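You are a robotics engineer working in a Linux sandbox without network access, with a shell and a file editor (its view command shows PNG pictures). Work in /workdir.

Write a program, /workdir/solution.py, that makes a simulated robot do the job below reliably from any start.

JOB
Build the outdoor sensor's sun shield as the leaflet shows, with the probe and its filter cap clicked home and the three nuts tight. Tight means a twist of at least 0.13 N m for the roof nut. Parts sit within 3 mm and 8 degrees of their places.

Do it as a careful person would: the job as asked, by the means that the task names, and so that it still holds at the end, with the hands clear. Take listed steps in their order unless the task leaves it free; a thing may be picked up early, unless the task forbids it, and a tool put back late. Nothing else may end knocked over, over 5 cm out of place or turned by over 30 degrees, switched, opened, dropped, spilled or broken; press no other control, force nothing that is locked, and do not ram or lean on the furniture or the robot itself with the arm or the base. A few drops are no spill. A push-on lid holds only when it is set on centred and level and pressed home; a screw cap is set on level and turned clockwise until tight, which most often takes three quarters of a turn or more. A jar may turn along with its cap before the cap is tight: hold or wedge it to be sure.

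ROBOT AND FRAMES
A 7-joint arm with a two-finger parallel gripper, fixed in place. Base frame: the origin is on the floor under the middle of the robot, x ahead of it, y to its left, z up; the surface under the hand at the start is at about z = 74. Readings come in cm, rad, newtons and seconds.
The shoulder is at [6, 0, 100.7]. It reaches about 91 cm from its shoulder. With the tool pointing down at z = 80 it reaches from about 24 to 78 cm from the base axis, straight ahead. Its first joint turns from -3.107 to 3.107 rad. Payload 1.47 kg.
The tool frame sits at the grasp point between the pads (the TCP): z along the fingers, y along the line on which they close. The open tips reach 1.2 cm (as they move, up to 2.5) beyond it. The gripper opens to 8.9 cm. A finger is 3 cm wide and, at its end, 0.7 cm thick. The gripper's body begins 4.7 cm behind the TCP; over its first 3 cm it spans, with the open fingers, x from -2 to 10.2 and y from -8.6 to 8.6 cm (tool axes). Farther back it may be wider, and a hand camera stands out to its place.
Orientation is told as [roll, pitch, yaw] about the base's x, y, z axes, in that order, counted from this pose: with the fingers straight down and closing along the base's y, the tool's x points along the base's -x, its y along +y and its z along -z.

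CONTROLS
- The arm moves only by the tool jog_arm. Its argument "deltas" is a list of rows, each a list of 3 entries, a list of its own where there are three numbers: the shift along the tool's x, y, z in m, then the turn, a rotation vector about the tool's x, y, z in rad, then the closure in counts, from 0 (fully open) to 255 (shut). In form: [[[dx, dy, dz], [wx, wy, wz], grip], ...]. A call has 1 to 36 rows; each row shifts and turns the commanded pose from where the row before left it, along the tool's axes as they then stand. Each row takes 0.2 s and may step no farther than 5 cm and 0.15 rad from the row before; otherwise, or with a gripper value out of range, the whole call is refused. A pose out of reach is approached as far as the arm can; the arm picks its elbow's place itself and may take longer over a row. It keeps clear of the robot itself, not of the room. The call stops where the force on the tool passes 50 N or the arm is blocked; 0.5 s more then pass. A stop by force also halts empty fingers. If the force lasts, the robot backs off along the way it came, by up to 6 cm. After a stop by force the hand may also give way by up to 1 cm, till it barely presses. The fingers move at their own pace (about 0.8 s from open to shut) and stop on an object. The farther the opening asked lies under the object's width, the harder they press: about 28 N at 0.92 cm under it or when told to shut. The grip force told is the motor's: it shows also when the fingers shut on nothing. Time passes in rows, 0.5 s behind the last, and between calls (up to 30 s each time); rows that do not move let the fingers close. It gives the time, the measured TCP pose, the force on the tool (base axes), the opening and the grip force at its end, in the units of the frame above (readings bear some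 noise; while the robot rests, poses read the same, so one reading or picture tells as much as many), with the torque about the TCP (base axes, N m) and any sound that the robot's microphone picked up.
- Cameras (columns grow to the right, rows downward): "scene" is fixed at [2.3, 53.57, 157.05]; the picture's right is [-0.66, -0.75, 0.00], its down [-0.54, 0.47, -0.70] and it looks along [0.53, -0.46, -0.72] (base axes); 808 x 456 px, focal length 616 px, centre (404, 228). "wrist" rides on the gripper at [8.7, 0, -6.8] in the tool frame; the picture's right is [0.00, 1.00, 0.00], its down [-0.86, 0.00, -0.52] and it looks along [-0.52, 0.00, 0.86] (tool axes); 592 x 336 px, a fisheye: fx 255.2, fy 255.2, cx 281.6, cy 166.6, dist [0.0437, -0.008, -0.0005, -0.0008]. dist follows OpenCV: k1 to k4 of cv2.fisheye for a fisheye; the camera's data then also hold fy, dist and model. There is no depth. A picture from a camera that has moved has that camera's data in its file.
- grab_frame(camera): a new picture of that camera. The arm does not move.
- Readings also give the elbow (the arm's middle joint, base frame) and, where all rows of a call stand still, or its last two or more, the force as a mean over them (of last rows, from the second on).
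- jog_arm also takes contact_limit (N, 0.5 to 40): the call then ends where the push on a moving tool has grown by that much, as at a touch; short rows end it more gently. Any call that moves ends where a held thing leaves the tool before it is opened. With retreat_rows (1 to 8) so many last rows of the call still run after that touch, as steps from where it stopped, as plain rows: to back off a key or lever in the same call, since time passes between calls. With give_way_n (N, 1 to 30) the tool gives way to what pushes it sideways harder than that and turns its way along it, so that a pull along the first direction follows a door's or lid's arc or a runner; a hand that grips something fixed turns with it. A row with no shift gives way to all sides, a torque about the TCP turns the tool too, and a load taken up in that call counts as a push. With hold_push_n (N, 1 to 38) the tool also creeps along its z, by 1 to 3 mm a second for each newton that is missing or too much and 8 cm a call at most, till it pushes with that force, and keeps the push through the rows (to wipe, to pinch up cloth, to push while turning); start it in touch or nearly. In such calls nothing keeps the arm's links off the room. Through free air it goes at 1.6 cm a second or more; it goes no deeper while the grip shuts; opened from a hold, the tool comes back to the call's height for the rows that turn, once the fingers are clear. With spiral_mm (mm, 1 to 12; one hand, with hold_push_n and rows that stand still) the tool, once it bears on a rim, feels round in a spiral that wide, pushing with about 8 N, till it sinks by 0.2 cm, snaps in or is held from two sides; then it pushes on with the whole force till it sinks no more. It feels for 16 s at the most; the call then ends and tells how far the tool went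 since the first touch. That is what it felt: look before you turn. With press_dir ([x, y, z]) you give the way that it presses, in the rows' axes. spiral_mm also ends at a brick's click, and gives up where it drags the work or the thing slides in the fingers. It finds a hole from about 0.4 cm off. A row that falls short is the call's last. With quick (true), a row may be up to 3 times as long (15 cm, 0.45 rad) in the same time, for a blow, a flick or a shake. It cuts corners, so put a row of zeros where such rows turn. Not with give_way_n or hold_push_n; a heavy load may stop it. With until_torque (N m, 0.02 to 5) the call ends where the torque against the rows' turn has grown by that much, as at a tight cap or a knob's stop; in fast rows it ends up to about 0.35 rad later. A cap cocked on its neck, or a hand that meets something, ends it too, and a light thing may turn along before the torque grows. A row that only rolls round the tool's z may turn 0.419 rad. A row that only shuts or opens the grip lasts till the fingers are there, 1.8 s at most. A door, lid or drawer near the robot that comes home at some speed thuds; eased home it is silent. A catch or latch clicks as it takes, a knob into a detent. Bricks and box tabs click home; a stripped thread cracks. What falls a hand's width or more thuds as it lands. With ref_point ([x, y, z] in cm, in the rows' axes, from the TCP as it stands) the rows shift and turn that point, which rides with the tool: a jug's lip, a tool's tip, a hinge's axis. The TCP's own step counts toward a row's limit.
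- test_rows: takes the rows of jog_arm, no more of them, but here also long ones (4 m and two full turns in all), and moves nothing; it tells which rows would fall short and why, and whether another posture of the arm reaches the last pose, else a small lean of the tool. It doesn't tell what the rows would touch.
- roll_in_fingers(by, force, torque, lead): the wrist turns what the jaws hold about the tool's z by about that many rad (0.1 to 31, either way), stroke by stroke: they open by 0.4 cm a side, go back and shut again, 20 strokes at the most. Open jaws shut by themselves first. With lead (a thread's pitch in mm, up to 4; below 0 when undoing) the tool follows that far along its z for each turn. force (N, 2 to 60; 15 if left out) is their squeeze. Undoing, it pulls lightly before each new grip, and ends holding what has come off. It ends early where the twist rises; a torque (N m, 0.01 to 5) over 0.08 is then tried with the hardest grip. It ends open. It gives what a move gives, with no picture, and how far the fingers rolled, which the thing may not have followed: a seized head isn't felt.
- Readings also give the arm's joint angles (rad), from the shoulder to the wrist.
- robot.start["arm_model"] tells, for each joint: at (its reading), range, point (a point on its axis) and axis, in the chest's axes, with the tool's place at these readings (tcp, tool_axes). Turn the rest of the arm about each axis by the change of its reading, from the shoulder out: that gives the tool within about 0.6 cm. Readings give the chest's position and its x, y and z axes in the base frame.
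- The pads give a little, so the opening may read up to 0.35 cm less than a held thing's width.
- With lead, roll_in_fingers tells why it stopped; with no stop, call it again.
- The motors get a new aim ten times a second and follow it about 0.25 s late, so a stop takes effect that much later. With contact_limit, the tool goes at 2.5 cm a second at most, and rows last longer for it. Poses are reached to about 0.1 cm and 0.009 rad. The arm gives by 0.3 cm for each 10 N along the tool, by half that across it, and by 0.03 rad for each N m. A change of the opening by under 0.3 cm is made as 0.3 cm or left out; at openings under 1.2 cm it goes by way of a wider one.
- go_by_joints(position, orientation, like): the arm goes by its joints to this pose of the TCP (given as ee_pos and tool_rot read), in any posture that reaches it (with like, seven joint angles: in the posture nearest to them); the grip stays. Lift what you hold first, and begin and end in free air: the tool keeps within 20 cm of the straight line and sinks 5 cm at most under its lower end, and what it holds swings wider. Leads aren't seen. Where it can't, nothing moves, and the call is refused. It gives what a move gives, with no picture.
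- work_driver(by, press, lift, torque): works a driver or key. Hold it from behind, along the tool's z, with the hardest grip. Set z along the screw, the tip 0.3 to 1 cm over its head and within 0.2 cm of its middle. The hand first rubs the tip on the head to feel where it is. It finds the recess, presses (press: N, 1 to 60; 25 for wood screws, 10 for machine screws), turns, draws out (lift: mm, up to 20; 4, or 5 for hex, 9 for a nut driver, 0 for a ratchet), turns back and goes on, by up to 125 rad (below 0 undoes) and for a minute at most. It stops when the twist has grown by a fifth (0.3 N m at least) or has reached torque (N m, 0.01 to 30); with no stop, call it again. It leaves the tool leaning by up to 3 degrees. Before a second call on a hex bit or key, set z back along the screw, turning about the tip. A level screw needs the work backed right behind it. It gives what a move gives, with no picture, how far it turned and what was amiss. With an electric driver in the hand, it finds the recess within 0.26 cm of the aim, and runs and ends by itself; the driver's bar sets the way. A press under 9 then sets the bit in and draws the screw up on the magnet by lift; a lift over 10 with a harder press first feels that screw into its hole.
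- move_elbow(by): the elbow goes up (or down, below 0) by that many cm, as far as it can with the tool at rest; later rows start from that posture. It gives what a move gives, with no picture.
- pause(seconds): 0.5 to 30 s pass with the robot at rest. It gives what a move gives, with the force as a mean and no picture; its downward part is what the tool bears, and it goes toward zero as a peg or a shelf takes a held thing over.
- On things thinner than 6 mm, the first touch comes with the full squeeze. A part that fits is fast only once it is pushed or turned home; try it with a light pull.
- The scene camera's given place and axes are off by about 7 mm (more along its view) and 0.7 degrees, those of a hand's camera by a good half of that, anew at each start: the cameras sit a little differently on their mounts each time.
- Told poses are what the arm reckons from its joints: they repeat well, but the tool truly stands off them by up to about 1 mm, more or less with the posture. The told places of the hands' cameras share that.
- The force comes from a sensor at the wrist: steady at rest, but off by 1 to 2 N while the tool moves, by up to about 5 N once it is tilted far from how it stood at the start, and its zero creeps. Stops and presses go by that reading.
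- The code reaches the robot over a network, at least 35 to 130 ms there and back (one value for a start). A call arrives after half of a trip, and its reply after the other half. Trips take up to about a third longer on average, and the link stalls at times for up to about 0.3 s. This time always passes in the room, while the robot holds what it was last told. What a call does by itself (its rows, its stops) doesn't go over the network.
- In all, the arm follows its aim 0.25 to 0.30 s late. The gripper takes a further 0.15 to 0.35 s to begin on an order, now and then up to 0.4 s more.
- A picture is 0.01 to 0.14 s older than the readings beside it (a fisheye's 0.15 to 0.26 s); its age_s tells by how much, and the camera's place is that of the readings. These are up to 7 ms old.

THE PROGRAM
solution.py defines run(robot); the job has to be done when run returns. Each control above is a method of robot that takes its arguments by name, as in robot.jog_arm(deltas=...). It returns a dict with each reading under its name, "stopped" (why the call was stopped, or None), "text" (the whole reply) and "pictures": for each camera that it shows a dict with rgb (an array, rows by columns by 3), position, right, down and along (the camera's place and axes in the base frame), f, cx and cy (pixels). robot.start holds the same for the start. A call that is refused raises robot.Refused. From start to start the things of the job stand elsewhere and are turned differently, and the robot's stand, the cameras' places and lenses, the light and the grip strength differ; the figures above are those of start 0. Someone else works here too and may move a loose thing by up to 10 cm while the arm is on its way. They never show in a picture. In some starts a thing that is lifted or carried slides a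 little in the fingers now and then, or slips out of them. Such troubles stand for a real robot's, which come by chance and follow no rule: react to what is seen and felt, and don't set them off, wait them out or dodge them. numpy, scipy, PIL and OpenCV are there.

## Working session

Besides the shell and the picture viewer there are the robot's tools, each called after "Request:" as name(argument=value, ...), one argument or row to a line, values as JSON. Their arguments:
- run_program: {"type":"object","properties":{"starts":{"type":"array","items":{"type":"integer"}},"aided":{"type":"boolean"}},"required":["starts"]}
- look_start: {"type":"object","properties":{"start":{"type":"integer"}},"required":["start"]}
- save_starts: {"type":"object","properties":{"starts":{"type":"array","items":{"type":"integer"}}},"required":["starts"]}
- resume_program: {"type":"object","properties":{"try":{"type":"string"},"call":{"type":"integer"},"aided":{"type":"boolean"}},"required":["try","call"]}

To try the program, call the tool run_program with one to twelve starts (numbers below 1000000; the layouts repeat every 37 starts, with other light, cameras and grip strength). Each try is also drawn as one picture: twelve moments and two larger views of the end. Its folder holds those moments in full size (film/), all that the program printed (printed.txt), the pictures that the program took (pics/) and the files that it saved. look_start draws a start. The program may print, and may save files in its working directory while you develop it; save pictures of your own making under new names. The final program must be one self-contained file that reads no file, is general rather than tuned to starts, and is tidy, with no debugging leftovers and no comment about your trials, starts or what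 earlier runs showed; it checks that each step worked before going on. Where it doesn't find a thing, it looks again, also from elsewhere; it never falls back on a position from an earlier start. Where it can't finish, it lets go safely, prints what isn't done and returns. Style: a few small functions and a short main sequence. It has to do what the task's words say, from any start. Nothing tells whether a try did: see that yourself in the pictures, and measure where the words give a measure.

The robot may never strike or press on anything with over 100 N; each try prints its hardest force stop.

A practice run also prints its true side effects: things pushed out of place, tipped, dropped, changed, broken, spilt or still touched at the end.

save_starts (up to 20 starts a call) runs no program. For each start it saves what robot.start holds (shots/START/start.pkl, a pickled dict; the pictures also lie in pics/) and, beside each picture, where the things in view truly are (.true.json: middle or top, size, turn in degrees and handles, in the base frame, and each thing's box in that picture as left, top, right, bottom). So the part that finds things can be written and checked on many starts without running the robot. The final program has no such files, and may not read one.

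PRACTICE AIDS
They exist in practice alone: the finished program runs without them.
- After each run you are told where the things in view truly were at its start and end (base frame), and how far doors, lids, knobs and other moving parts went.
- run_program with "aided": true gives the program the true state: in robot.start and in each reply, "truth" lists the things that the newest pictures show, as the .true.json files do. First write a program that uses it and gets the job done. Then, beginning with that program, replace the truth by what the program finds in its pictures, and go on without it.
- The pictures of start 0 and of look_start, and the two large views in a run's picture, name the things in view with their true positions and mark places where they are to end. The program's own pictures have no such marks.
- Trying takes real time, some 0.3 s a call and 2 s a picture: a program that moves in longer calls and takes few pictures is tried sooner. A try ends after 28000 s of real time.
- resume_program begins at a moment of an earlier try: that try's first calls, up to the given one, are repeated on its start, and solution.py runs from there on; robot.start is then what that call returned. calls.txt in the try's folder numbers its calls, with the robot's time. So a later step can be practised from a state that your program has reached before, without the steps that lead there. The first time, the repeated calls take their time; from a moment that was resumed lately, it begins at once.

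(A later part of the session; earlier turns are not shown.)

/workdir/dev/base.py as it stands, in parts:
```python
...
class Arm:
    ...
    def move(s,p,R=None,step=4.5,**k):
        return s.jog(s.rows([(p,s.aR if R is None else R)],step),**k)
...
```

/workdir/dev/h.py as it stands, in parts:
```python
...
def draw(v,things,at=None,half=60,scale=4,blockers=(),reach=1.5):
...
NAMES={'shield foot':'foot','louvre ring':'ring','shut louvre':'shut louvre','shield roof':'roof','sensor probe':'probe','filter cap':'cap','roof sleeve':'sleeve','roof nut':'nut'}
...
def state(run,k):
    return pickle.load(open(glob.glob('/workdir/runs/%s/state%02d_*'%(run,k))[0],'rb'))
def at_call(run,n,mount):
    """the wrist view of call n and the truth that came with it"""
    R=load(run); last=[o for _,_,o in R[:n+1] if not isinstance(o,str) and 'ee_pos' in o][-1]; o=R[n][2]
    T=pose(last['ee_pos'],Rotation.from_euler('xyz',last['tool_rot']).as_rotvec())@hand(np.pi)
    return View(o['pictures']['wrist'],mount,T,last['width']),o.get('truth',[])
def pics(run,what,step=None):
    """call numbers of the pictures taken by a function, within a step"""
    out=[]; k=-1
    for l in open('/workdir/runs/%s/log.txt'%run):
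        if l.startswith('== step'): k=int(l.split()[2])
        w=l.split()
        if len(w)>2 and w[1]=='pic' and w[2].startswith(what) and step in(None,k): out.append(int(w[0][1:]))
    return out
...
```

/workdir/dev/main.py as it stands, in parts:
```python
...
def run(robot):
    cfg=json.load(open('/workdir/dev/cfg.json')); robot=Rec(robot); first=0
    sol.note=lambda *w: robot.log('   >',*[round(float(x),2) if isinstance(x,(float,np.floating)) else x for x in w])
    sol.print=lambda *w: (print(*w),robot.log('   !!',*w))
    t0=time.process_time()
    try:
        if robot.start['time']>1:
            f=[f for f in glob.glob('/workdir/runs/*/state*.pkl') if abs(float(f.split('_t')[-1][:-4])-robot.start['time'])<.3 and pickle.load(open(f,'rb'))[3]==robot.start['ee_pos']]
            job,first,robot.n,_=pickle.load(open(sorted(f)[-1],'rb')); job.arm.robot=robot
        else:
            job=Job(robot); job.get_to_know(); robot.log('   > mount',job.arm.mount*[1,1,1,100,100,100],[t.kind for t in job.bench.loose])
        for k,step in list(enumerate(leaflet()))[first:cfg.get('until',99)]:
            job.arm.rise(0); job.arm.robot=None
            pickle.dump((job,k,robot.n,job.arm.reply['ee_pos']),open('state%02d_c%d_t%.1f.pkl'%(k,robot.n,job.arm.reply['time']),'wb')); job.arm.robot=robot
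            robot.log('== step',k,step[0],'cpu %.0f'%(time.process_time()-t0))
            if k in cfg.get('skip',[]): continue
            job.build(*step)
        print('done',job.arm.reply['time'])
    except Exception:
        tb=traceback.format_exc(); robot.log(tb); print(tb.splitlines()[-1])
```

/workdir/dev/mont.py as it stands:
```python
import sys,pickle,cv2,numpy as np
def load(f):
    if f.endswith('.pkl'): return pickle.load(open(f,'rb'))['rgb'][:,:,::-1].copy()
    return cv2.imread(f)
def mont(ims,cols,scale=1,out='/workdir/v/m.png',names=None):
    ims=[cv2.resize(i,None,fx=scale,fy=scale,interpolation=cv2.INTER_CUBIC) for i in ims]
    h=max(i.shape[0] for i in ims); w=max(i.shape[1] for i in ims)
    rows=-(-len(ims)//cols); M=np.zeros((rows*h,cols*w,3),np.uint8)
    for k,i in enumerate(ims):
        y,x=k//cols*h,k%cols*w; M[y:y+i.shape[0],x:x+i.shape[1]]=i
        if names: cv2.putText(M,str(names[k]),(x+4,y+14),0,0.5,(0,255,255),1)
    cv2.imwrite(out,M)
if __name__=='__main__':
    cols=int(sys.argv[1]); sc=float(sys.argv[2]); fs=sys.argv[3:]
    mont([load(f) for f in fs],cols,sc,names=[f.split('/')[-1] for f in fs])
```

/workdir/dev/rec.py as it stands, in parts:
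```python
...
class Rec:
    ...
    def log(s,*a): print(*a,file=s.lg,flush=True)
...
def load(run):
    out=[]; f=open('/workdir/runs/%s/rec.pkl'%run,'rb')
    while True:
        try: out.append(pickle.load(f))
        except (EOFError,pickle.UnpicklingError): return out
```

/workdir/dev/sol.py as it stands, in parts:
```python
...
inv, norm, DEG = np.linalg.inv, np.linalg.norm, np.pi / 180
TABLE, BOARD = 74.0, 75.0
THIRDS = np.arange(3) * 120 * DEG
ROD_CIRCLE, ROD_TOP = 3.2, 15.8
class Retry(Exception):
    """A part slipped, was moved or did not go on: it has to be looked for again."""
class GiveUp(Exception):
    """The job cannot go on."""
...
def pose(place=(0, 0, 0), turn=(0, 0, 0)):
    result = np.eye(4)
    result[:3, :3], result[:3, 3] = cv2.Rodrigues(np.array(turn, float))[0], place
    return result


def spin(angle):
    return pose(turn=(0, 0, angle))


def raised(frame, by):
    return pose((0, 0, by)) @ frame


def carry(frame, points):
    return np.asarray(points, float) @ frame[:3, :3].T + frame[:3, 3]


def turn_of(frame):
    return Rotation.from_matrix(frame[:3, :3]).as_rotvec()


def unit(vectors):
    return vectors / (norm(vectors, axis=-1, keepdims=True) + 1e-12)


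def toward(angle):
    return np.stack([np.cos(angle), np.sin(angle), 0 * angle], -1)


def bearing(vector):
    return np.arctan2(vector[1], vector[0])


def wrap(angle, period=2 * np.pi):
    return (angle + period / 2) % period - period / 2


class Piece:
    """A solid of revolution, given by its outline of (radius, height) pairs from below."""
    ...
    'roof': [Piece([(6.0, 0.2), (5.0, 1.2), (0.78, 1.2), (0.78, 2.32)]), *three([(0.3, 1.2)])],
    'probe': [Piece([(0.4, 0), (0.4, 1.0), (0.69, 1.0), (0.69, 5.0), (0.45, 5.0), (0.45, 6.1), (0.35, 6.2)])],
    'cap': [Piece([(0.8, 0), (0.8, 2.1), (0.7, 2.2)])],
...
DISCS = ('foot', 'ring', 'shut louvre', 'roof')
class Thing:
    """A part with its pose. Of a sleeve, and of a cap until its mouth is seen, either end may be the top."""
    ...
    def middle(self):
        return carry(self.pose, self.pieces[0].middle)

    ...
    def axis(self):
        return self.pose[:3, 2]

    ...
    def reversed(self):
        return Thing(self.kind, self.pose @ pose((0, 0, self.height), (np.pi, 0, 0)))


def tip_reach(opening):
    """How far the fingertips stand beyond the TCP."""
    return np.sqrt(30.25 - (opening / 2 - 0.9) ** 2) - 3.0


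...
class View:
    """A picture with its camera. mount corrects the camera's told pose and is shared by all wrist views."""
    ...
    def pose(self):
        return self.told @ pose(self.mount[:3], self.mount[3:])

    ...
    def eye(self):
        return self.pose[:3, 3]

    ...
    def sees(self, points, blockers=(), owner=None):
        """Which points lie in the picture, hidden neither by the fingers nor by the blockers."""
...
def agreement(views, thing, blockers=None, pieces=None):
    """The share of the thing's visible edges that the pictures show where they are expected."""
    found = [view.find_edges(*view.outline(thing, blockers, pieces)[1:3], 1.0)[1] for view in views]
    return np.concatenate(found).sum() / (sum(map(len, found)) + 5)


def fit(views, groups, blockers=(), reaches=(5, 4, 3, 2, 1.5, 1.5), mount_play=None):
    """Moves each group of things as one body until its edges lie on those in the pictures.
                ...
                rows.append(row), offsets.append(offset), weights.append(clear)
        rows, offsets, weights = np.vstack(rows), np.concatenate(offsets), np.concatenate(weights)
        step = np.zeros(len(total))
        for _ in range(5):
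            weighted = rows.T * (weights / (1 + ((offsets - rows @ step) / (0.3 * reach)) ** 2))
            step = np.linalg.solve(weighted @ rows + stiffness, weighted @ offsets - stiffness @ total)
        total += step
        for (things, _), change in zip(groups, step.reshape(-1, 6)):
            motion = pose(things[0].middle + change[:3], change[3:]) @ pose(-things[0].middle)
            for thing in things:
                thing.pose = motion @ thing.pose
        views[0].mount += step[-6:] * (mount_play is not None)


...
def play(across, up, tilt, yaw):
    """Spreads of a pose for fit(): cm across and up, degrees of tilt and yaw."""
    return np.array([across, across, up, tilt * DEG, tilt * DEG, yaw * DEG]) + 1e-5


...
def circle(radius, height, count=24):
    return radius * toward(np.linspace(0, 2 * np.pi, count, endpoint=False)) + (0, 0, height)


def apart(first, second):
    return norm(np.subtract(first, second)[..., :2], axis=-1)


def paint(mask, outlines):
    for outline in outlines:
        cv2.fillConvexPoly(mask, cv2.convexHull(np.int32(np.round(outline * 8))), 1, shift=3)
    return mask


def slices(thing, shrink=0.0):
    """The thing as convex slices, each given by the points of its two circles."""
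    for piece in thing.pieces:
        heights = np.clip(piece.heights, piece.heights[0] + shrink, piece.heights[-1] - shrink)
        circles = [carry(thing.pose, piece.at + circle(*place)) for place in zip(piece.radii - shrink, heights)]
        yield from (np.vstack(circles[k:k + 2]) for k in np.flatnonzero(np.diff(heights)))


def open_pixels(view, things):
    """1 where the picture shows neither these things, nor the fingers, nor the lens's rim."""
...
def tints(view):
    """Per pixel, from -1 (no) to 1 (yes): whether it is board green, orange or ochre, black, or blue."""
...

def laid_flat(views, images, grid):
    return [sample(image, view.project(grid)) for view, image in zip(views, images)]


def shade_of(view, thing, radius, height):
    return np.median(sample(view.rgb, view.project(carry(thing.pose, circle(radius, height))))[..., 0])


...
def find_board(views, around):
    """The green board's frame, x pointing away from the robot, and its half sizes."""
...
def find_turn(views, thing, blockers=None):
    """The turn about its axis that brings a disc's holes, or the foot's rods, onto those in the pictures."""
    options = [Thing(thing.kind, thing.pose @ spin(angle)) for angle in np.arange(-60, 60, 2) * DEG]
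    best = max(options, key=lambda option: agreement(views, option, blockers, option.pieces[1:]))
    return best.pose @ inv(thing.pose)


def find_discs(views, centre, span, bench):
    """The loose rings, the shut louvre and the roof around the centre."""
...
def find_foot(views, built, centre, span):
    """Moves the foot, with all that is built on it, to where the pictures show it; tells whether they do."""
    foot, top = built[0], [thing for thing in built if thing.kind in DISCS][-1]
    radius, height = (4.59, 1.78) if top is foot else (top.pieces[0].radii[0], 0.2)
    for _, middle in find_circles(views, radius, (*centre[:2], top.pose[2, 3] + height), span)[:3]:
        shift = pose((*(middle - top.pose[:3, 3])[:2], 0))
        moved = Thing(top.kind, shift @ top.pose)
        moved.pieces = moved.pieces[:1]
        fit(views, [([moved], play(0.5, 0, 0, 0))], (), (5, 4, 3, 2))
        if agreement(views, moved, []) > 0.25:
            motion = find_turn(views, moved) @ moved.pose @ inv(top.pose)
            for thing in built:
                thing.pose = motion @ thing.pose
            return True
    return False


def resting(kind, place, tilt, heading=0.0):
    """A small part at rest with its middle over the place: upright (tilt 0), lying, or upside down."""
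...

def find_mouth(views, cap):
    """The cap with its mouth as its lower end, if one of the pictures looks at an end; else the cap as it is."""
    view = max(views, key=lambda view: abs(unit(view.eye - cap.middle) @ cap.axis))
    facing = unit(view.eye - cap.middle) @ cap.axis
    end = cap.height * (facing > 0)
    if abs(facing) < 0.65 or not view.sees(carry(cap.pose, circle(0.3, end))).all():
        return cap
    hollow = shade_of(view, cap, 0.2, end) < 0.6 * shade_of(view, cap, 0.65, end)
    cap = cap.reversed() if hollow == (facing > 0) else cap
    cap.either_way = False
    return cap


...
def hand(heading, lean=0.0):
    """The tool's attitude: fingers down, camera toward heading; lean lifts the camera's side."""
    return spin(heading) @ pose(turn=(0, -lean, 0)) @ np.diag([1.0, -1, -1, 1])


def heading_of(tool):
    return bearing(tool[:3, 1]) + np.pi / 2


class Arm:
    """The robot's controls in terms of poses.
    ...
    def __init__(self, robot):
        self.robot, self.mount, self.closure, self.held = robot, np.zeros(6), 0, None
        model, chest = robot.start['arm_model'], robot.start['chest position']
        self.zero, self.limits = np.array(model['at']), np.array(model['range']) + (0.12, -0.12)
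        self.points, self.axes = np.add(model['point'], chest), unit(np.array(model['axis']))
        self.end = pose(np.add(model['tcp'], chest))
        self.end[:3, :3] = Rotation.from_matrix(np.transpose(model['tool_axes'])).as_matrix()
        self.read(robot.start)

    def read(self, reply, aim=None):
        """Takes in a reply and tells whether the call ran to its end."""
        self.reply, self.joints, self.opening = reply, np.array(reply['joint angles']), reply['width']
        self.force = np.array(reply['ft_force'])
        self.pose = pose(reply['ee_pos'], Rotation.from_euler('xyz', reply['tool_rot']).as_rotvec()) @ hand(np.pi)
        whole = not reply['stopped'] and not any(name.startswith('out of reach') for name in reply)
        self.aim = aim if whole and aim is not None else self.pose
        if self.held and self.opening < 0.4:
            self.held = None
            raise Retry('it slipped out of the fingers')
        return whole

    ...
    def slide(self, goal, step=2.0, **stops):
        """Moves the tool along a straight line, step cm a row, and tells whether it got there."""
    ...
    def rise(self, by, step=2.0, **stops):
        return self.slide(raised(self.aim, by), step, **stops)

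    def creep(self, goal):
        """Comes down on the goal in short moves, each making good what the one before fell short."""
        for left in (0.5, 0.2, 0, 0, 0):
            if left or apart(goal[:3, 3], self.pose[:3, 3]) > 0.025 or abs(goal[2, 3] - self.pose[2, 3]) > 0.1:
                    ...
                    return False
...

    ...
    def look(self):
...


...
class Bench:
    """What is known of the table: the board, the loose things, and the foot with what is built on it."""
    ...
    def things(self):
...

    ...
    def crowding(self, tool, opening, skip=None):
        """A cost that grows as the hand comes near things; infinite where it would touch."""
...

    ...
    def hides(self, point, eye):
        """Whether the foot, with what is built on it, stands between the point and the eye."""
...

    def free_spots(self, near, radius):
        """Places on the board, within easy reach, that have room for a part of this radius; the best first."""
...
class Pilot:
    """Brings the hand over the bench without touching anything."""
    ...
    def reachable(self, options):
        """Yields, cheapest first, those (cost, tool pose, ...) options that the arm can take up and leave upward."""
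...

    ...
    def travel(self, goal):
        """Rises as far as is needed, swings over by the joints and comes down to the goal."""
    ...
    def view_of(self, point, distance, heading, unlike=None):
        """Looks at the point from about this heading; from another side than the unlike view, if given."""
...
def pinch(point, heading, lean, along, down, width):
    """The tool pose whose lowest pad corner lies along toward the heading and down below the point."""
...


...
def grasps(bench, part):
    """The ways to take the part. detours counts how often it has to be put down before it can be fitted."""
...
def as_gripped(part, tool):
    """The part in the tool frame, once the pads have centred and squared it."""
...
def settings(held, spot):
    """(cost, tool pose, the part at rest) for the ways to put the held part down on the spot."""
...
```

View /workdir/v/m.png

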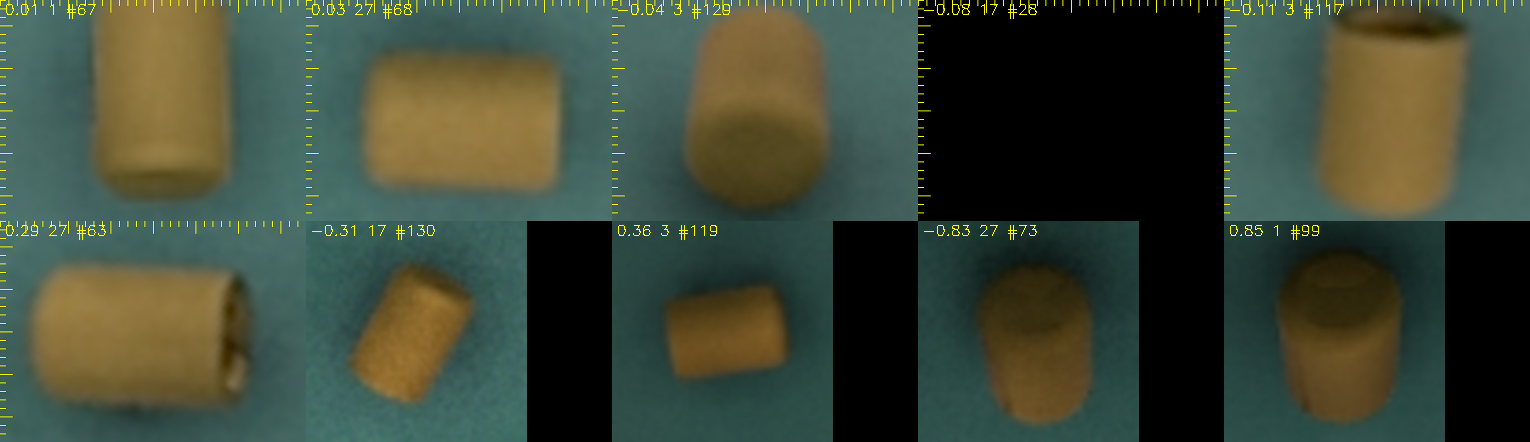

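```bash
cd /workdir; python3 - <<'E'
import re
def sub(f,a,b):
    s=open(f).read(); assert s.count(a)==1,(f,a,s.count(a)); open(f,'w').write(s.replace(a,b))
sub('src/a_geom.py',"[Piece([(0.4, 0), (0.4, 1.0), (0.69, 1.0), (0.69, 5.0), (0.45, 5.0), (0.45, 6.1), (0.35, 6.2)])]",
    "[Piece([(0.17, 0), (0.39, 0.28), (0.39, 1), (0.69, 1), (0.69, 5), (0.47, 5), (0.47, 5.97), (0.3, 6.2)])]")
sub('src/a_geom.py','''def tip_reach(opening):''','''def move(things, motion):
    for thing in things:
        thing.pose = motion @ thing.pose


def tip_reach(opening):''')
sub('src/b_vision.py','''            motion = pose(things[0].middle + change[:3], change[3:]) @ pose(-things[0].middle)
            for thing in things:
                thing.pose = motion @ thing.pose
''','''            move(things, pose(things[0].middle + change[:3], change[3:]) @ pose(-things[0].middle))
''')
sub('src/c_find.py','''            motion = find_turn(views, moved) @ moved.pose @ inv(top.pose)
            for thing in built:
                thing.pose = motion @ thing.pose
''','''            move(built, find_turn(views, moved) @ moved.pose @ inv(top.pose))
''')
sub('src/c_find.py','''def laid_flat(''','''def filling(view, part):
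    """How well the picture shows a small part's colour where the part is expected, from -1 to 1."""
    mask = paint(np.zeros(view.rgb.shape[:2], np.float32), map(view.project, slices(part, 0.1))) * open_pixels(view, [])
    return np.sum(mask * tints(view)['warm' if part.kind in ('cap', 'sleeve') else 'black']) / (mask.sum() + 1)


def laid_flat(''')
sub('src/d_arm.py',"self.robot, self.mount, self.closure, self.held = robot, np.zeros(6), 0, None",
    "self.robot, self.mount, self.closure, self.held, self.clicks = robot, np.zeros(6), 0, None, 0")
sub('src/d_arm.py',"""        self.force = np.array(reply['ft_force'])
""","""        self.force, self.clicks = np.array(reply['ft_force']), self.clicks + ('snap' in str(reply.get('heard')))
""")
sub('src/d_arm.py','''                    return False
        return True

    def grip(''','''                    break
        return norm((goal - self.pose)[:3, 3]) < 0.3

    def press(self, force, depth):
        """Presses down harder and harder, up to the force and the depth; tells whether something clicked."""
        rest, clicks, floor = self.force[2], self.clicks, self.pose[2, 3] - depth
        while self.clicks == clicks and self.force[2] - rest < force and self.pose[2, 3] > floor:
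            if not self.rise(-0.25, 0.1):
                break
        self.ease(rest)
        return self.clicks > clicks

    def ease(self, rest):
        """Moves up or down until the upward force on the tool is about back at rest."""
        for _ in range(4):
            if abs(self.force[2] - rest) > 2:
                self.rise((self.force[2] - rest) / 28, 0.3)

    def grip(''')
E
cat > src/g_job.py <<'E'


# ---------------------------------------------------------------- the job

SURVEY = ((0, 40, 0), (16, 38, 0), (8, 32, 110), (-8, 32, -110), (-16, 38, 0))
MOUNT_PLAY = np.array([0.4, 0.4, 0.6, 0.008, 0.008, 0.008])
RELEASE = 0.55
FEELING = [(0, 0), (1, 0), (-1, 0), (0, 1), (0, -1), (2, 0), (-2, 0), (1, 1), (-1, -1), (1, -1), (-1, 1)]
ENTERED = {'probe': 0.25, 'cap': 0.5, 'sleeve': 0.6}
LEDGES = {'probe': 5.0, 'cap': 2.2}


class Job:
    def __init__(self, robot):
        self.arm, pictures = Arm(robot), robot.start['pictures']
        views = [View(pictures['scene']), View(pictures['wrist'], self.arm.mount, self.arm.pose, self.arm.opening)]
        board = find_board(views, self.arm.pose[:3, 3])
        if board is None:
            board = find_board([View(robot.grab_frame(camera='scene')['pictures']['scene'])], self.arm.pose[:3, 3])
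        if board is None:
            raise GiveUp('the board is not to be seen')
        self.bench = Bench(*board)
        self.pilot, self.origin, self.rounds = Pilot(self.arm, self.bench), None, 0

    @property
    def foot(self):
        return self.bench.built[0]

    def overview(self):
        """Pictures of the whole board, each time from other places, and the foot as they show it."""
        bench = self.bench
        built = bench.built or [Thing('foot', bench.frame.copy())]
        for _ in range(3):
            shift, self.rounds = (0, -8, 5)[self.rounds % 3], self.rounds + 1
            views = [self.pilot.view_of(carry(bench.frame, (shift, y, 0)), far,
                                        bearing(bench.frame[:3, 0]) + (turn + 4 * shift) * DEG)
                     for y, far, turn in SURVEY]
            if find_foot(views, built, built[0].middle, 30):
                bench.built = built
                return views
        raise GiveUp('the foot is not to be seen')

    def take_stock(self):
        self.bench.take_stock(self.overview(), self.bench.frame[:3, 3], 55)

    def get_to_know(self):
        """Finds the foot and the parts, and corrects the camera's mount on them."""
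        arm, bench, views = self.arm, self.bench, self.overview()
        discs = find_discs(views, bench.frame[:3, 3], 50, bench)
        groups = [([disc], play(0.5, 0, 0, 3)) for disc in discs + [self.foot] if disc.axis[2] > 0.995]
        fit(views, groups, bench.built, (6, 5, 4, 3, 2, 1.5), MOUNT_PLAY)
        find_foot(views, bench.built, self.foot.middle, 3)
        fit(views, groups, bench.built, (2, 1.5, 1.5), MOUNT_PLAY)
        note('mount', arm.mount * [1, 1, 1, 100, 100, 100])
        above = pose((*self.foot.middle[:2], BOARD + ROD_TOP + 4.5))
        around = [arm.look() for turn in (-110, 0, 110) if self.pilot.travel(above @ hand(turn * DEG))]
        if len(around) == 3 and self.see_foot(around[1]):
            fit(around, [([self.foot], play(0.3, 0.02, 0.1, 2))], (), (3, 2, 1.5, 1.5), MOUNT_PLAY / 4)
        bench.frame, bench.half = find_board(views, bench.frame[:3, 3]) or (bench.frame, bench.half)
        bench.take_stock(views, bench.frame[:3, 3], 55)

    def next_of(self, kind, near):
        return min((thing for thing in self.bench.loose if thing.kind == kind), default=None,
                   key=lambda thing: apart(thing.middle, near))

    def find(self, kind):
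        """A loose part of this kind, as close pictures show it."""
        bench, pilot = self.bench, self.pilot
        for _ in range(5):
            part = self.next_of(kind, self.arm.pose[:3, 3])
            if part:
                views = [pilot.view_of(part.middle, 22 if kind in DISCS else 19, bearing(part.middle))]
                if kind not in DISCS:
                    views.append(pilot.view_of(part.middle, 19, heading_of(self.arm.pose), views[0]))
                bench.take_stock(views, part.middle, 11)
                seen = self.next_of(kind, part.middle)
                if seen and apart(seen.middle, part.middle) < 3:
                    self.refit(views, seen)
                    return seen, views
                if seen and apart(seen.middle, part.middle) < 11:
                    continue
            self.take_stock()
        raise GiveUp(f'no {kind} is to be seen')

    def refit(self, views, part):
        """Fits a loose part to the pictures and tells whether the last of them shows it there."""
        spread = play(0.3, 0.05, 2, 5) if part.kind in DISCS else play(0.2, 0.02, 0.1, 5 * part.lying)
        others = [thing for thing in self.bench.things if apart(thing.middle, part.middle) < 14]
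        fit(views, [([part], spread)], others, (4, 3, 2, 1.5))
        note('refit', part.kind, part.middle, agreement(views[-1:], part, others), filling(views[-1], part))
        return agreement(views[-1:], part, others) > 0.3 or part.kind not in DISCS and filling(views[-1], part) > 0.5

    def hover(self, kind):
        """Brings the open fingers over a part of this kind; gives the part and the way to take it."""
        arm, (part, views) = self.arm, self.find(kind)
        for _ in range(4):
            if kind == 'cap':
                find_mouth(views[-1], part)
            grasp = next(self.pilot.reachable(grasps(self.bench, part)), None)
            if grasp is None:
                raise Retry('the fingers cannot get at it')
            note('grasp', grasp.cost, grasp.detours, part.either_way, heading_of(grasp.tool) / DEG)
            if abs(arm.opening - grasp.opening) > 0.3:
                arm.grip(grasp.opening)
            if norm(turn_of(inv(arm.pose) @ grasp.tool)) < 0.2 and apart(arm.pose[:3, 3], grasp.tool[:3, 3]) < 1:
                return part, grasp
            if not self.pilot.travel(raised(grasp.tool, 3.5)):
                raise Retry('there is no way to it')
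            views = [arm.look()]
            if not self.refit(views, part):
                raise Retry('it is not where it was')
        raise Retry('it does not keep still')

    def pick(self, kind):
        """Takes a part of this kind; tells whether it is held in the way in which it can be fitted."""
        arm, bench, (part, grasp) = self.arm, self.bench, self.hover(kind)
        down = arm.slide(raised(grasp.tool, 0.9), 0.5, contact_limit=5) and arm.creep(grasp.tool)
        if down:
            arm.grip(0)
        if not down or abs(arm.opening - grasp.width) > 0.3:
            arm.grip(grasp.opening)
            arm.rise(4)
            raise Retry('the fingers did not close on it' if down else 'the fingers met something')
        bench.loose.remove(part)
        if kind in ('probe', 'sleeve') and not part.lying:
            bench.fixed.append(Thing('holder' if kind == 'probe' else 'peg', part.pose))
        arm.held, self.origin = as_gripped(part, arm.pose), part.middle
        arm.rise(1.5, 0.5)
        arm.rise(2.5)
        self.see_held(arm.look())
        return not grasp.detours and arm.held.axis[2] < 0

    def see_held(self, view):
        """Measures how the part sits in the fingers, and gives it as it now is in the base frame."""
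        arm, kind = self.arm, self.arm.held.kind
        steady, slid = (Thing(kind, arm.pose @ arm.held.pose) for _ in range(2))
        for part, frame, spread, reaches in (
                (steady, steady.pose, play(0.2, 0.1, 1, 3) if kind in DISCS else play(0.1, 0.02, 0.1, 0), (4, 3)),
                (slid, arm.pose, (0.4, 0.03, 0.4, 0.3 * DEG, 8 * DEG, 5 * DEG * (kind in DISCS) + 1e-3), (12, 9, 6, 4))):
            axes = np.kron(np.eye(2), frame[:3, :3]) * spread
            fit([view], [([part], axes @ axes.T)], (), reaches + (2, 1.5, 1.5))
        part = slid if agreement([view], slid, []) > agreement([view], steady, []) + 0.12 else steady
        note('held', part is slid, *[w for p in (steady, slid) for w in (agreement([view], p, []), (inv(arm.pose @ arm.held.pose) @ p.pose)[:3, 3], np.arccos(min(1, p.axis @ (arm.pose @ arm.held.pose)[:3, 2])) / DEG)])
        if kind == 'cap':
            find_mouth(view, part)
        arm.held.pose = inv(arm.pose) @ part.pose
        return part

    def put_down(self):
        """Sets the held part on a free spot, so that it is easier to take next."""
        arm, bench, held = self.arm, self.bench, self.arm.held
        options, opening = [], arm.opening + 1.2
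        for spot in itertools.islice(bench.free_spots(self.origin, held.radius), 3):
            for cost, tool, part in settings(held, spot):
                options.append((cost + len(options) / 100 + bench.crowding(tool, opening), tool, part))
        ranked = []
        for cost, tool, part in itertools.islice(self.pilot.reachable(options), 14):
            then = next(self.pilot.reachable(grasps(bench, part)), None)
            ranked.append((cost + (then.cost if then else 99), tool, part))
            if then and not then.detours and not part.lying:
                break
        for _, tool, part in sorted(ranked, key=lambda option: option[0])[:3]:
            if self.pilot.travel(raised(tool, 2)):
                if arm.slide(raised(tool, 0.4), 0.5, contact_limit=4):
                    arm.rise(-0.45, 0.12, contact_limit=3)
                arm.grip(opening)
                arm.rise(3)
                bench.loose.append(part)
                return
        raise GiveUp(f'there is no place to put the {held.kind} down')

    def see_foot(self, view, blockers=()):
        """Measures where the foot stands, and tells whether the picture shows it there."""
        built, before = self.bench.built, self.foot.pose
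        move(built, pose((*before[:2, 3], BOARD), (0, 0, bearing(before[:3, 0]))) @ inv(before))
        shown = [Thing(thing.kind, thing.pose) for thing in
                 built[:1] + [thing for thing in built[1:] if thing.kind in DISCS or len(built) < 4][-1:]]
        blockers = [thing for thing in (*built, *blockers) if not any(thing.pose is seen.pose for seen in shown)]
        fit([view], [(shown, play(0.3, 0.06, 0.1, 2))], blockers, (4, 3, 2, 1.5, 1.5))
        share = agreement([view], shown[0], shown + blockers)
        note('foot', share, shown[0].pose[:3, 3], (shown[0].pose - before)[:3, 3], turn_of(shown[0].pose @ inv(before)) / DEG)
        if share > 0.25:
            move(built, shown[0].pose @ inv(self.foot.pose))
        return share > 0.25

    def over(self, seat, height):
        """The tool pose at which the held part is this high over its seat."""
        return raised(self.foot.pose @ seat, height) @ inv(self.arm.held.pose)

    def sight(self):
        """Measures the held part and the foot in one picture."""
        view = self.arm.look()
        if not self.see_foot(view, [self.see_held(view)]):
            raise Retry('the foot is not where it was')

    def approach(self, seat, entry):
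        """Brings the held part over its seat, from the best side; gives the seat turned to suit."""
        arm, bench, kind = self.arm, self.bench, self.arm.held.kind
        lowest, options = 0 if kind in LEDGES else entry - 0.8, []
        for turn in HEADINGS if kind in ('sleeve', 'nut') else THIRDS:
            tool = self.over(seat @ spin(turn), lowest)
            hidden = bench.hides(carry(tool, arm.held.middle), carry(tool, (8.7, 0, -6.8)))
            awkward = abs(wrap(heading_of(tool) - bearing(self.foot.middle))) / 5
            options.append((bench.crowding(tool, arm.opening) + awkward + hidden, tool, seat @ spin(turn)))
        for cost, _, seat in itertools.islice(self.pilot.reachable(options), 3):
            if self.pilot.travel(self.over(seat, ROD_TOP + 1.2 - seat[2, 3])):
                break
        else:
            raise Retry('it cannot be brought to its place')
        note('place', cost, heading_of(arm.pose) / DEG)
        self.sight()
        if kind in LEDGES:
            if bench.crowding(self.over(seat, 0), arm.opening) == np.inf or arm.held.axis[2] > 0:
                raise Retry('it sits askew in the fingers')
            arm.slide(self.over(seat, ROD_TOP + 0.8 - seat[2, 3]), 0.5)
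            if not arm.slide(self.over(seat, entry + 1.2), contact_limit=5):
                raise Retry('the fingers met the rods')
            self.sight()
        return seat

    def thread_on(self, seat, entry):
        """Lowers the held part until it has entered, feeling around where it bears on a rim."""
        arm, kind, hint = self.arm, self.arm.held.kind, np.zeros(3)
        spots = [carry(spin(heading_of(arm.pose)), (*spot, 0)) * (0.15 if kind in LEDGES else 0.09) for spot in FEELING]
        for count in range(14):
            if count % 5 == 4:
                arm.rise(0.6)
                self.sight()
            arm.creep(pose(hint + spots[0]) @ self.over(seat, entry + 0.3))
            rest = arm.force
            free = arm.rise(-1.0, 0.12, contact_limit=7 if kind in LEDGES else 3)
            depth, push = self.over(seat, entry)[2, 3] - arm.pose[2, 3], (arm.force - rest) * (1, 1, 0)
            note('feel', free, (arm.pose - self.over(seat, entry))[:3, 3], arm.force - rest)
            if kind != 'nut' and (free or depth > ENTERED.get(kind, np.inf)):
                return
            if not arm.rise(max(depth, 0) + 0.5, 0.06 if kind == 'nut' else 0.2, contact_limit=3) and kind == 'nut':
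                note('pull', arm.pose[:3, 3], arm.force - rest)
                if arm.force[2] < rest[2] - 1.5:
                    return arm.ease(rest[2])
            arm.slide(self.over(seat, entry + 0.9))
            if norm(push) > 2:
                hint = hint + 0.07 * unit(push)
            elif len(spots) > 1:
                spots.pop(0)
        raise Retry('it does not go on')

    def let_go(self, seat):
        part = Thing(self.arm.held.kind, self.foot.pose @ seat)
        self.arm.grip(self.arm.opening + RELEASE)
        self.bench.built.append(part)
        return part

    def click_home(self, seat, clicks):
        """Presses the probe or the cap home: in the fingers, and if that is not enough, on its ledge."""
        arm = self.arm
        if arm.clicks == clicks:
            arm.press(20, arm.pose[2, 3] - self.over(seat, -0.25)[2, 3])
        note('pressed', arm.clicks - clicks, (arm.pose - self.over(seat, 0))[:3, 3])
        part = self.let_go(seat)
        for _ in range(2):
            if arm.clicks == clicks:
                ledge = pinch(carry(part.pose, (0, 0, LEDGES[part.kind])), heading_of(arm.pose), 60, -0.25, -0.9, 0)
                arm.rise(ledge[2, 3] + 0.7 - arm.pose[2, 3], 0.5)
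                arm.creep(ledge)
                arm.grip(0)
                arm.press(43, 1.3)
                note('ledge', arm.clicks - clicks, (arm.pose - ledge)[:3, 3], arm.opening)
                arm.grip(2 * part.radius + RELEASE)
        return arm.clicks > clicks

    def lower(self, seat, entry):
        """Lets the part down along the rods as far as the hand has room, and lets it go."""
        arm = self.arm
        height = next((height for height in np.arange(0, entry, 0.1)
                       if self.bench.crowding(self.over(seat, height), arm.opening + RELEASE) < np.inf), entry)
        arm.rise(min(self.over(seat, height)[2, 3] - arm.pose[2, 3], 0), 0.4, contact_limit=6)
        self.let_go(seat)
        return True

    def tighten(self, seat):
        arm = self.arm
        top = carry(arm.pose @ arm.held.pose, (0, 0, arm.held.height))
        self.let_go(seat)
        arm.slide(pinch(top, heading_of(arm.pose), 0, 0, 0.75, 2.0), 0.1)
        for _ in range(5):
            arm.read(arm.robot.roll_in_fingers(by=12, force=15, torque=0.17, lead=0.8))
            note('roll', arm.reply['text'][-900:])
            if arm.reply['stopped']:
                break
        return True

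    def is_seated(self):
        """Backs off and tells whether the picture shows the last part in its place."""
        built = self.bench.built
        self.arm.rise(6, 1.0, contact_limit=8)
        view = self.arm.look()
        self.see_foot(view)
        seen = Thing(built[-1].kind, built[-1].pose)
        fit([view], [([seen], play(0.03, 0.5, 1, 1))], built[:-1])
        note('placed', seen.kind, agreement([view], seen, built[:-1]), (inv(built[-1].pose) @ seen.pose)[:3, 3])
        return agreement([view], seen, built[:-1]) > 0.3 and norm(seen.middle - built[-1].middle) < 0.4

    def fit_part(self, kind, seat, entry):
        seat, clicks = self.approach(seat, entry), self.arm.clicks
        self.thread_on(seat, entry)
        if kind in LEDGES:
            fast = self.click_home(seat, clicks)
        else:
            fast = self.tighten(seat) if kind == 'nut' else self.lower(seat, entry)
        if not self.is_seated() and not (fast and kind in ('probe', 'cap', 'nut')):
            self.bench.built.pop()
            raise Retry('it is not in its place')
        if not fast:
            raise GiveUp(f'the {kind} does not go home')

    def build(self, kind, seat, entry):
        unsure = False
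        for _ in range(10):
            try:
                if self.arm.held:
                    self.put_down()
                if unsure:
                    self.take_stock()
                unsure = False
                if self.pick(kind):
                    return self.fit_part(kind, seat, entry)
            except Retry as trouble:
                print(f'{kind}: {trouble}; looking again')
                unsure = True
        raise GiveUp(f'the {kind} could not be fitted')


def leaflet():
    """The leaflet's steps: each part, its seat on the foot, and how far over the seat it starts to enter."""
    def on_rods(kind, height, places=((0, 0, 0),)):
        return [(kind, raised(pose(place), height), ROD_TOP - height) for place in places]

    rods = ROD_CIRCLE * toward(THIRDS)
    steps = [('probe', pose((0, 0, 2.0)), 1.0), ('cap', pose((0, 0, 7.0)), 1.2)]
    for level in range(7):
        steps += on_rods('ring' if level < 6 else 'shut louvre', 1.8 + 1.6 * level)
    return steps + on_rods('sleeve', 13.0, rods) + on_rods('roof', 14.0) + on_rods('nut', 15.2, rods)


def note(*words):
    pass
E
python3 - <<'E'
s=open('/workdir/src/c_find.py').read()
i=s.index('def find_mouth')
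s=s[:i]+'''def find_mouth(view, cap):
    """Makes the cap's mouth its lower end, if the picture looks at one of its ends."""
    facing = unit(view.eye - cap.middle) @ cap.axis
    end = cap.height * (facing > 0)
    if abs(facing) > 0.65 and view.sees(carry(cap.pose, circle(0.3, end)), owner=cap).all():
        hollow = shade_of(view, cap, 0.2, end) < 0.6 * shade_of(view, cap, 0.67, end)
        note('mouth', facing, shade_of(view, cap, 0.2, end), shade_of(view, cap, 0.67, end))
        cap.pose, cap.either_way = cap.reversed().pose if hollow == (facing > 0) else cap.pose, False
'''
open('/workdir/src/c_find.py','w').write(s)
E
cat > dev/t10.py <<'E'
from h import *
import sol
sol.note=lambda *w: print('   ',*[round(float(x),2) if isinstance(x,(float,np.floating)) else x for x in w])
np.set_printoptions(precision=2)
ims=[]
for run,k,kind in [('012_start1',0,'probe'),('012_start3',0,'probe'),('012_start17',0,'probe'),('012_start27',0,'probe'),('012_start1',9,'sleeve'),('012_start1',13,'nut')]:
    job=state(run,k)[0]; m=job.arm.mount; R=load(run); print(run,kind)
    P=pics(run,'pick',k); hover,n1=P[-2:] if kind!='nut' else P[:2]
    v,T=at_call(run,hover,m); t=min([t for t in T if NAMES[t['name']]==kind],key=lambda t:norm(t['centre']-v.tool[:3,3]))
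    part=resting(kind,(*t['centre'][:2],75),0); job.refit([v],part)
    o=R[n1-3][2]; tool=pose(o['ee_pos'],Rotation.from_euler('xyz',o['tool_rot']).as_rotvec())@hand(np.pi)
    job.arm.held=as_gripped(part,tool)
    for n in [n1]+pics(run,'thread_on',k)[:1]:
        v,T=at_call(run,n,m); job.arm.pose=v.tool; p=job.see_held(v)
        t=min([t for t in T if NAMES[t['name']]==kind],key=lambda t:norm(t['centre']-v.tool[:3,3])); print('      vs truth',p.middle-t['centre'],t['tilt'])
    ims.append(draw(v,[p],p.middle,half=42,scale=3))
mont(ims,6)
E
python3 dev/t10.py
```

```text
012_start1 probe
    refit probe [ 65.65 -14.04  78.3 ] 0.47 0.47
    held False 0.4 [-0.06 -0.   -0.  ] 0.03 0.42 [-0.36 -0.01 -0.51] 5.39
      vs truth [-0.08 -0.   -0.03] 1
    held False 0.59 [ 0.05  0.04 -0.  ] 0.03 0.53 [-0.35  0.05 -0.1 ] 4.46
      vs truth [-0.06  0.08 -0.06] 3
012_start3 probeTraceback (most recent call last):
  File "/workdir/dev/t10.py", line 9, in <module>
    v,T=at_call(run,hover,m); t=min([t for t in T if NAMES[t['name']]==kind],key=lambda t:norm(t['centre']-v.tool[:3,3]))
                                                     ~~~~~^^^^^^^^^^^
KeyError: 'sun shield board'
```

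View /workdir/v/m.png

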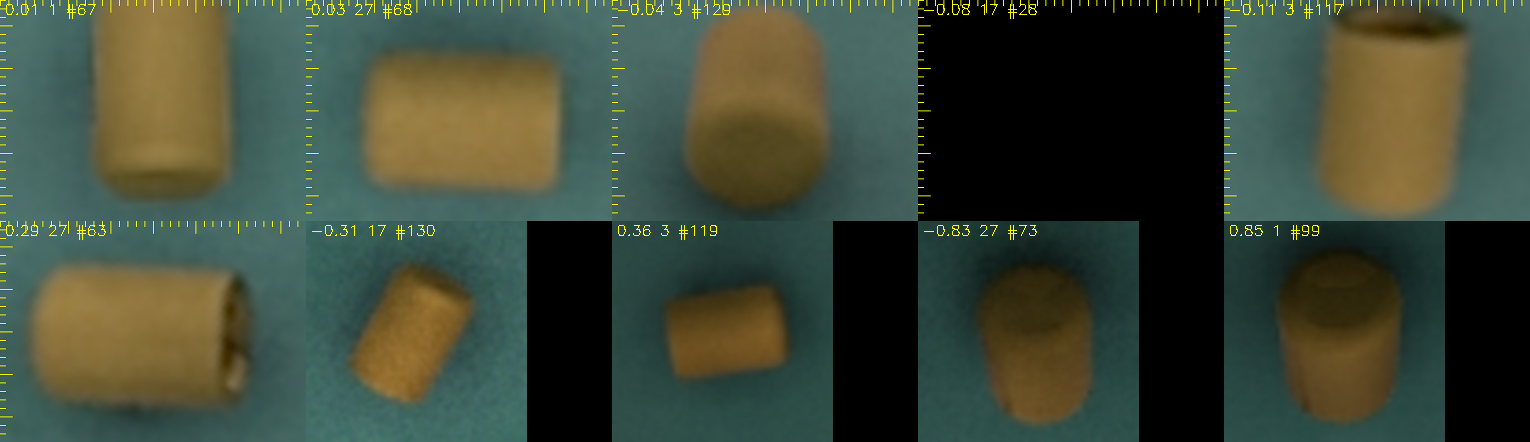

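```bash
cd /workdir; sed -i "s/NAMES\[t\['name'\]\]/NAMES.get(t['name'])/g" dev/t10.py; python3 dev/t10.py
```

```text
012_start1 probe
    refit probe [ 65.65 -14.04  78.3 ] 0.47 0.47
    held False 0.4 [-0.06 -0.   -0.  ] 0.03 0.42 [-0.36 -0.01 -0.51] 5.39
      vs truth [-0.08 -0.   -0.03] 1
    held False 0.59 [ 0.05  0.04 -0.  ] 0.03 0.53 [-0.35  0.05 -0.1 ] 4.46
      vs truth [-0.06  0.08 -0.06] 3
012_start3 probe
    refit probe [ 66.99 -15.05  78.3 ] 0.37 0.55
    held False 0.21 [-0.03 -0.   -0.  ] 0.01 0.33 [-0.37 -0.04  0.13] 2.45
      vs truth [-0.03 -0.01  0.04] 1
    held False 0.5 [-0.03 -0.06 -0.  ] 0.02 0.48 [ 0.03 -0.03  0.15] 0.98
      vs truth [-0.09 -0.03  0.01] 4
012_start17 probe
    refit probe [ 67.04 -25.1   78.3 ] 0.26 0.56
    held False 0.3 [-0.1  0.1 -0. ] 0.01 0.39 [-0.62  0.01 -0.54] 7.07
      vs truth [ 0.13 -0.09 -0.06] 1
    held False 0.52 [-0.16 -0.01 -0.  ] 0.01 0.51 [-0.15 -0.01 -0.05] 0.05
      vs truth [ 0.1   0.06 -0.04] 3
012_start27 probe
    refit probe [ 71.98 -24.98  78.3 ] 0.4 0.5
    held False 0.4 [-0.   -0.03 -0.  ] 0.0 0.45 [-0.54  0.   -0.56] 7.96
      vs truth [-0.03 -0.04  0.01] 0
    held False 0.5 [-0.04  0.02  0.  ] 0.01 0.49 [-0.26  0.01  0.06] 2.02
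      vs truth [-0.02 -0.02  0.01] 0
012_start1 sleeve
    refit sleeve [54.06  5.96 75.9 ] 0.72 1.0
    held False 0.48 [-0.08  0.06  0.01] 0.0 0.47 [0.02 0.03 0.1 ] 0.57
      vs truth [-0.1   0.01 -0.04] 1
    held False 0.55 [-0.1  -0.03  0.01] 0.0 0.49 [ 0.35 -0.01  0.32] 19.97
      vs truth [-0.14  0.12 -0.06] 1
012_start1 nut
    refit nut [ 54.1  -13.97  76.1 ] 0.0 0.95
    held False 0.46 [-0.03 -0.04  0.  ] 0.01 0.45 [-0.01 -0.02 -0.01] 1.23
      vs truth [-0.01  0.19 -0.  ] 2
    held False 0.66 [-0.04  0.09  0.  ] 0.01 0.63 [-0.01  0.07  0.  ] 1.72
      vs truth [-0.1   0.09 -0.01] 2
```

View /workdir/v/m.png

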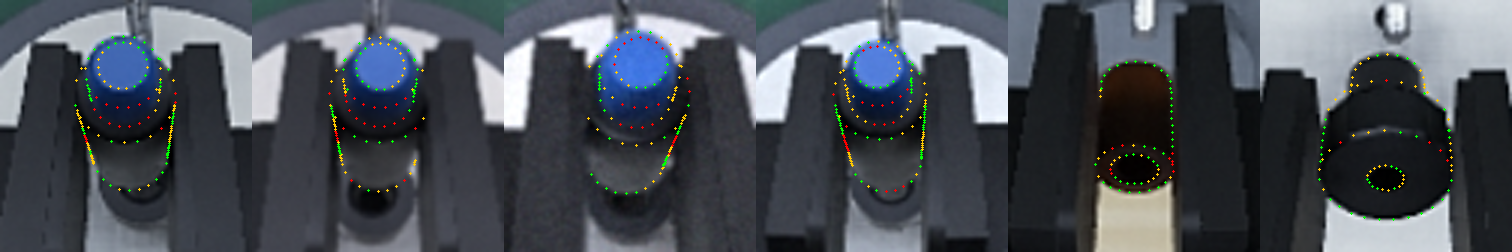

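```bash
cd /workdir; sed -i 's/filling(views\[-1\], part) > 0.5/filling(views[-1], part) > 0.25/; s/agreement(\[view\], steady, \[\]) + 0.12/agreement([view], steady, []) + 0.15/' src/g_job.py; sed -i 's/(0.47, 5.97), (0.3, 6.2)/(0.47, 5.97), (0.31, 6.2)/' src/a_geom.py
cat > dev/t11.py <<'E'
from h import *
import sol
sol.note=lambda *w: print('   ',*[round(float(x),2) if isinstance(x,(float,np.floating)) else x for x in w])
np.set_printoptions(precision=2)
ims=[]
for run,ns in [('012_start27',(61,63,66)),('012_start17',(130,132,135)),('012_start17',(110,112,115)),('012_start1',(89,91,94,99)),('012_start1',(67,69,72))]:
    job=state(run,1)[0]; m=job.arm.mount; print(run)
    V=[at_call(run,n,m)[0] for n in ns]; t=[t for t in at_call(run,ns[0],m)[1] if t['name']=='filter cap'][0]
    job.bench.loose=[x for x in job.bench.loose if x.kind!='cap']
    job.bench.take_stock(V[:2],np.array(t['centre']),11); part=job.next_of('cap',t['centre']); job.refit(V[:2],part); print('     truth',t['centre'])
    for v in V[2:]:
        job.refit([v],part); find_mouth(v,part); print('     axis',part.axis); ims.append(draw(v,[part],part.middle,half=36,scale=3))
mont(ims,6)
E
python3 dev/t11.py
```

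```text
012_start27
    refit cap [ 74.73 -12.37  75.81] 0.51 0.92
     truth [74.8, -12.4, 75.8]
    refit cap [ 74.83 -12.46  75.81] 0.31 0.94
    mouth 0.84 50.6 50.31
     axis [0.16 0.99 0.  ]
012_start17
    refit cap [65.25 -4.72 75.79] 0.5 0.92
     truth [65.2, -4.8, 75.8]
    refit cap [65.21 -4.72 75.79] 0.46 0.98
    mouth -0.84 64.56 69.03
     axis [ 0.86 -0.51  0.  ]
012_start17
    refit cap [ 72.04 -17.55  75.79] 0.46 0.92
     truth [71.9, -17.6, 75.8]
    refit cap [ 72.05 -17.56  75.79] 0.57 0.99
     axis [-0.91  0.42 -0.  ]
012_start1
    refit cap [65.76  6.51 75.8 ] 0.58 0.94
     truth [65.8, 6.4, 75.8]
    refit cap [65.74  6.53 75.8 ] 0.51 0.87
    mouth -0.85 11.17 37.89
     axis [-0.49  0.87 -0.  ]
    refit cap [65.86  6.35 75.8 ] 0.33 0.96
    mouth 0.85 46.03 41.06
     axis [-0.5   0.87  0.  ]
012_start1
    refit cap [67.93 -2.65 75.81] 0.51 0.9
     truth [68.0, -2.8, 75.8]
    refit cap [67.86 -2.7  75.81] 0.41 0.98
     axis [ 1.   -0.08 -0.  ]
```

View /workdir/v/m.png

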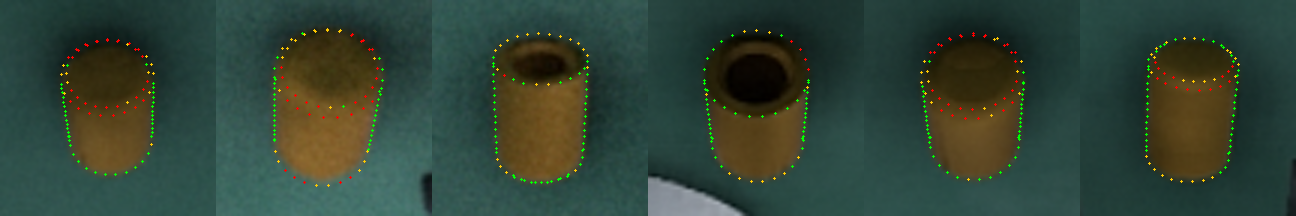

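```bash
cd /workdir; python3 - <<'E'
s=open('dev/main.py').read()
s=s.replace("job.arm.robot=robot\n        else:","job.arm.robot=robot\n            job.arm.__dict__.setdefault('clicks',0); job.__dict__.setdefault('rounds',1)\n            for t,st in zip(job.bench.built[1:],leaflet()): t.pose[2,3]=job.foot.pose[2,3]+st[1][2,3]\n        else:")
s=s.replace("            job.build(*step)\n","            job.build(*step)\n            if robot.truth: robot.log('   T',[(t['name'][-6:],t['centre'],t['tilt']) for t in robot.truth if apart(t['centre'],job.foot.middle)<5 and (step[0].split()[-1] in t['name'] or 'foot' in t['name'])][-4:])\n")
open('dev/main.py','w').write(s)
E
python3 -c "import sys;sys.path.insert(0,'dev');import h"; cat solution.py
```

```text
import sys; sys.path.insert(0,'/workdir/dev')
from main import run
```

Request:
resume_program(
  try="012_start1",
  call=481,
  aided=true,
)

```text
start 1: the program ran to its end; ended at 682 s after 0 calls; force stops 0; side effects: none; picture: runs/013_start1/film.png
truly, at the start (base frame, cm): shield foot middle [55.7, -4.1, 82.9], turned -90.0 degrees; louvre ring middle [52.6, 15.9, 76.2], turned -76.0 degrees; louvre ring middle [52.6, 29.6, 76.2], turned -122.0 degrees; louvre ring middle [66.1, 15.9, 76.2], turned -49.0 degrees; louvre ring middle [52.7, -24.1, 76.2], turned -99.0 degrees; louvre ring middle [52.7, -37.8, 76.2], turned -63.0 degrees; louvre ring middle [66.1, 29.6, 76.2], turned -138.0 degrees; shut louvre middle [66.2, -37.8, 76.2], turned -70.0 degrees; roof sleeve middle [49.1, 5.9, 75.9], turned -90.0 degrees; roof sleeve middle [54.1, 5.9, 75.9], turned -90.0 degrees; roof sleeve middle [59.1, 5.9, 75.9], turned -90.0 degrees; shield roof middle [66.2, -24.1, 76.2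], turned -107.0 degrees; sensor probe middle [65.7, -14.1, 78.3], turned -90.0 degrees; filter cap middle [68.0, -2.8, 75.8], turned -5.0 degrees; roof nut middle [49.2, -14.1, 76.1], turned -90.0 degrees; roof nut middle [54.2, -14.1, 76.1], turned -90.0 degrees
truly, at the end (base frame, cm): shield foot middle [55.7, -4.1, 82.9], turned -90.0 degrees; louvre ring middle [55.7, -4.0, 79.6], turned 150.0 degrees; louvre ring middle [55.7, -4.0, 82.8], turned 150.0 degrees; louvre ring middle [55.7, -4.0, 81.2], turned -90.0 degrees; louvre ring middle [55.7, -4.2, 78.0], turned -90.0 degrees; louvre ring middle [55.7, -4.1, 84.4], turned -89.0 degrees; louvre ring middle [55.7, -4.1, 86.0], turned 150.0 degrees; shut louvre middle [55.6, -4.1, 87.6], turned -90.0 degrees; shield roof middle [55.7, -4.1, 90.2], turned -90.0 degrees; roof nut middle [49.2, -14.1, 76.1], turned -90.0 degrees; roof nut middle [54.2, -14.1, 76.1], turned -90.0 degrees; roof nut middle [59.2, -14.1, 76.1], turned -90.0 degrees; sun shield board middle [61.6, -4.1, 75.1], turned -90.0 degrees; sun shield leaflet middle [89.5, -4.0, 87.3], turned -91.0 degrees
IndexError: list index out of range
```

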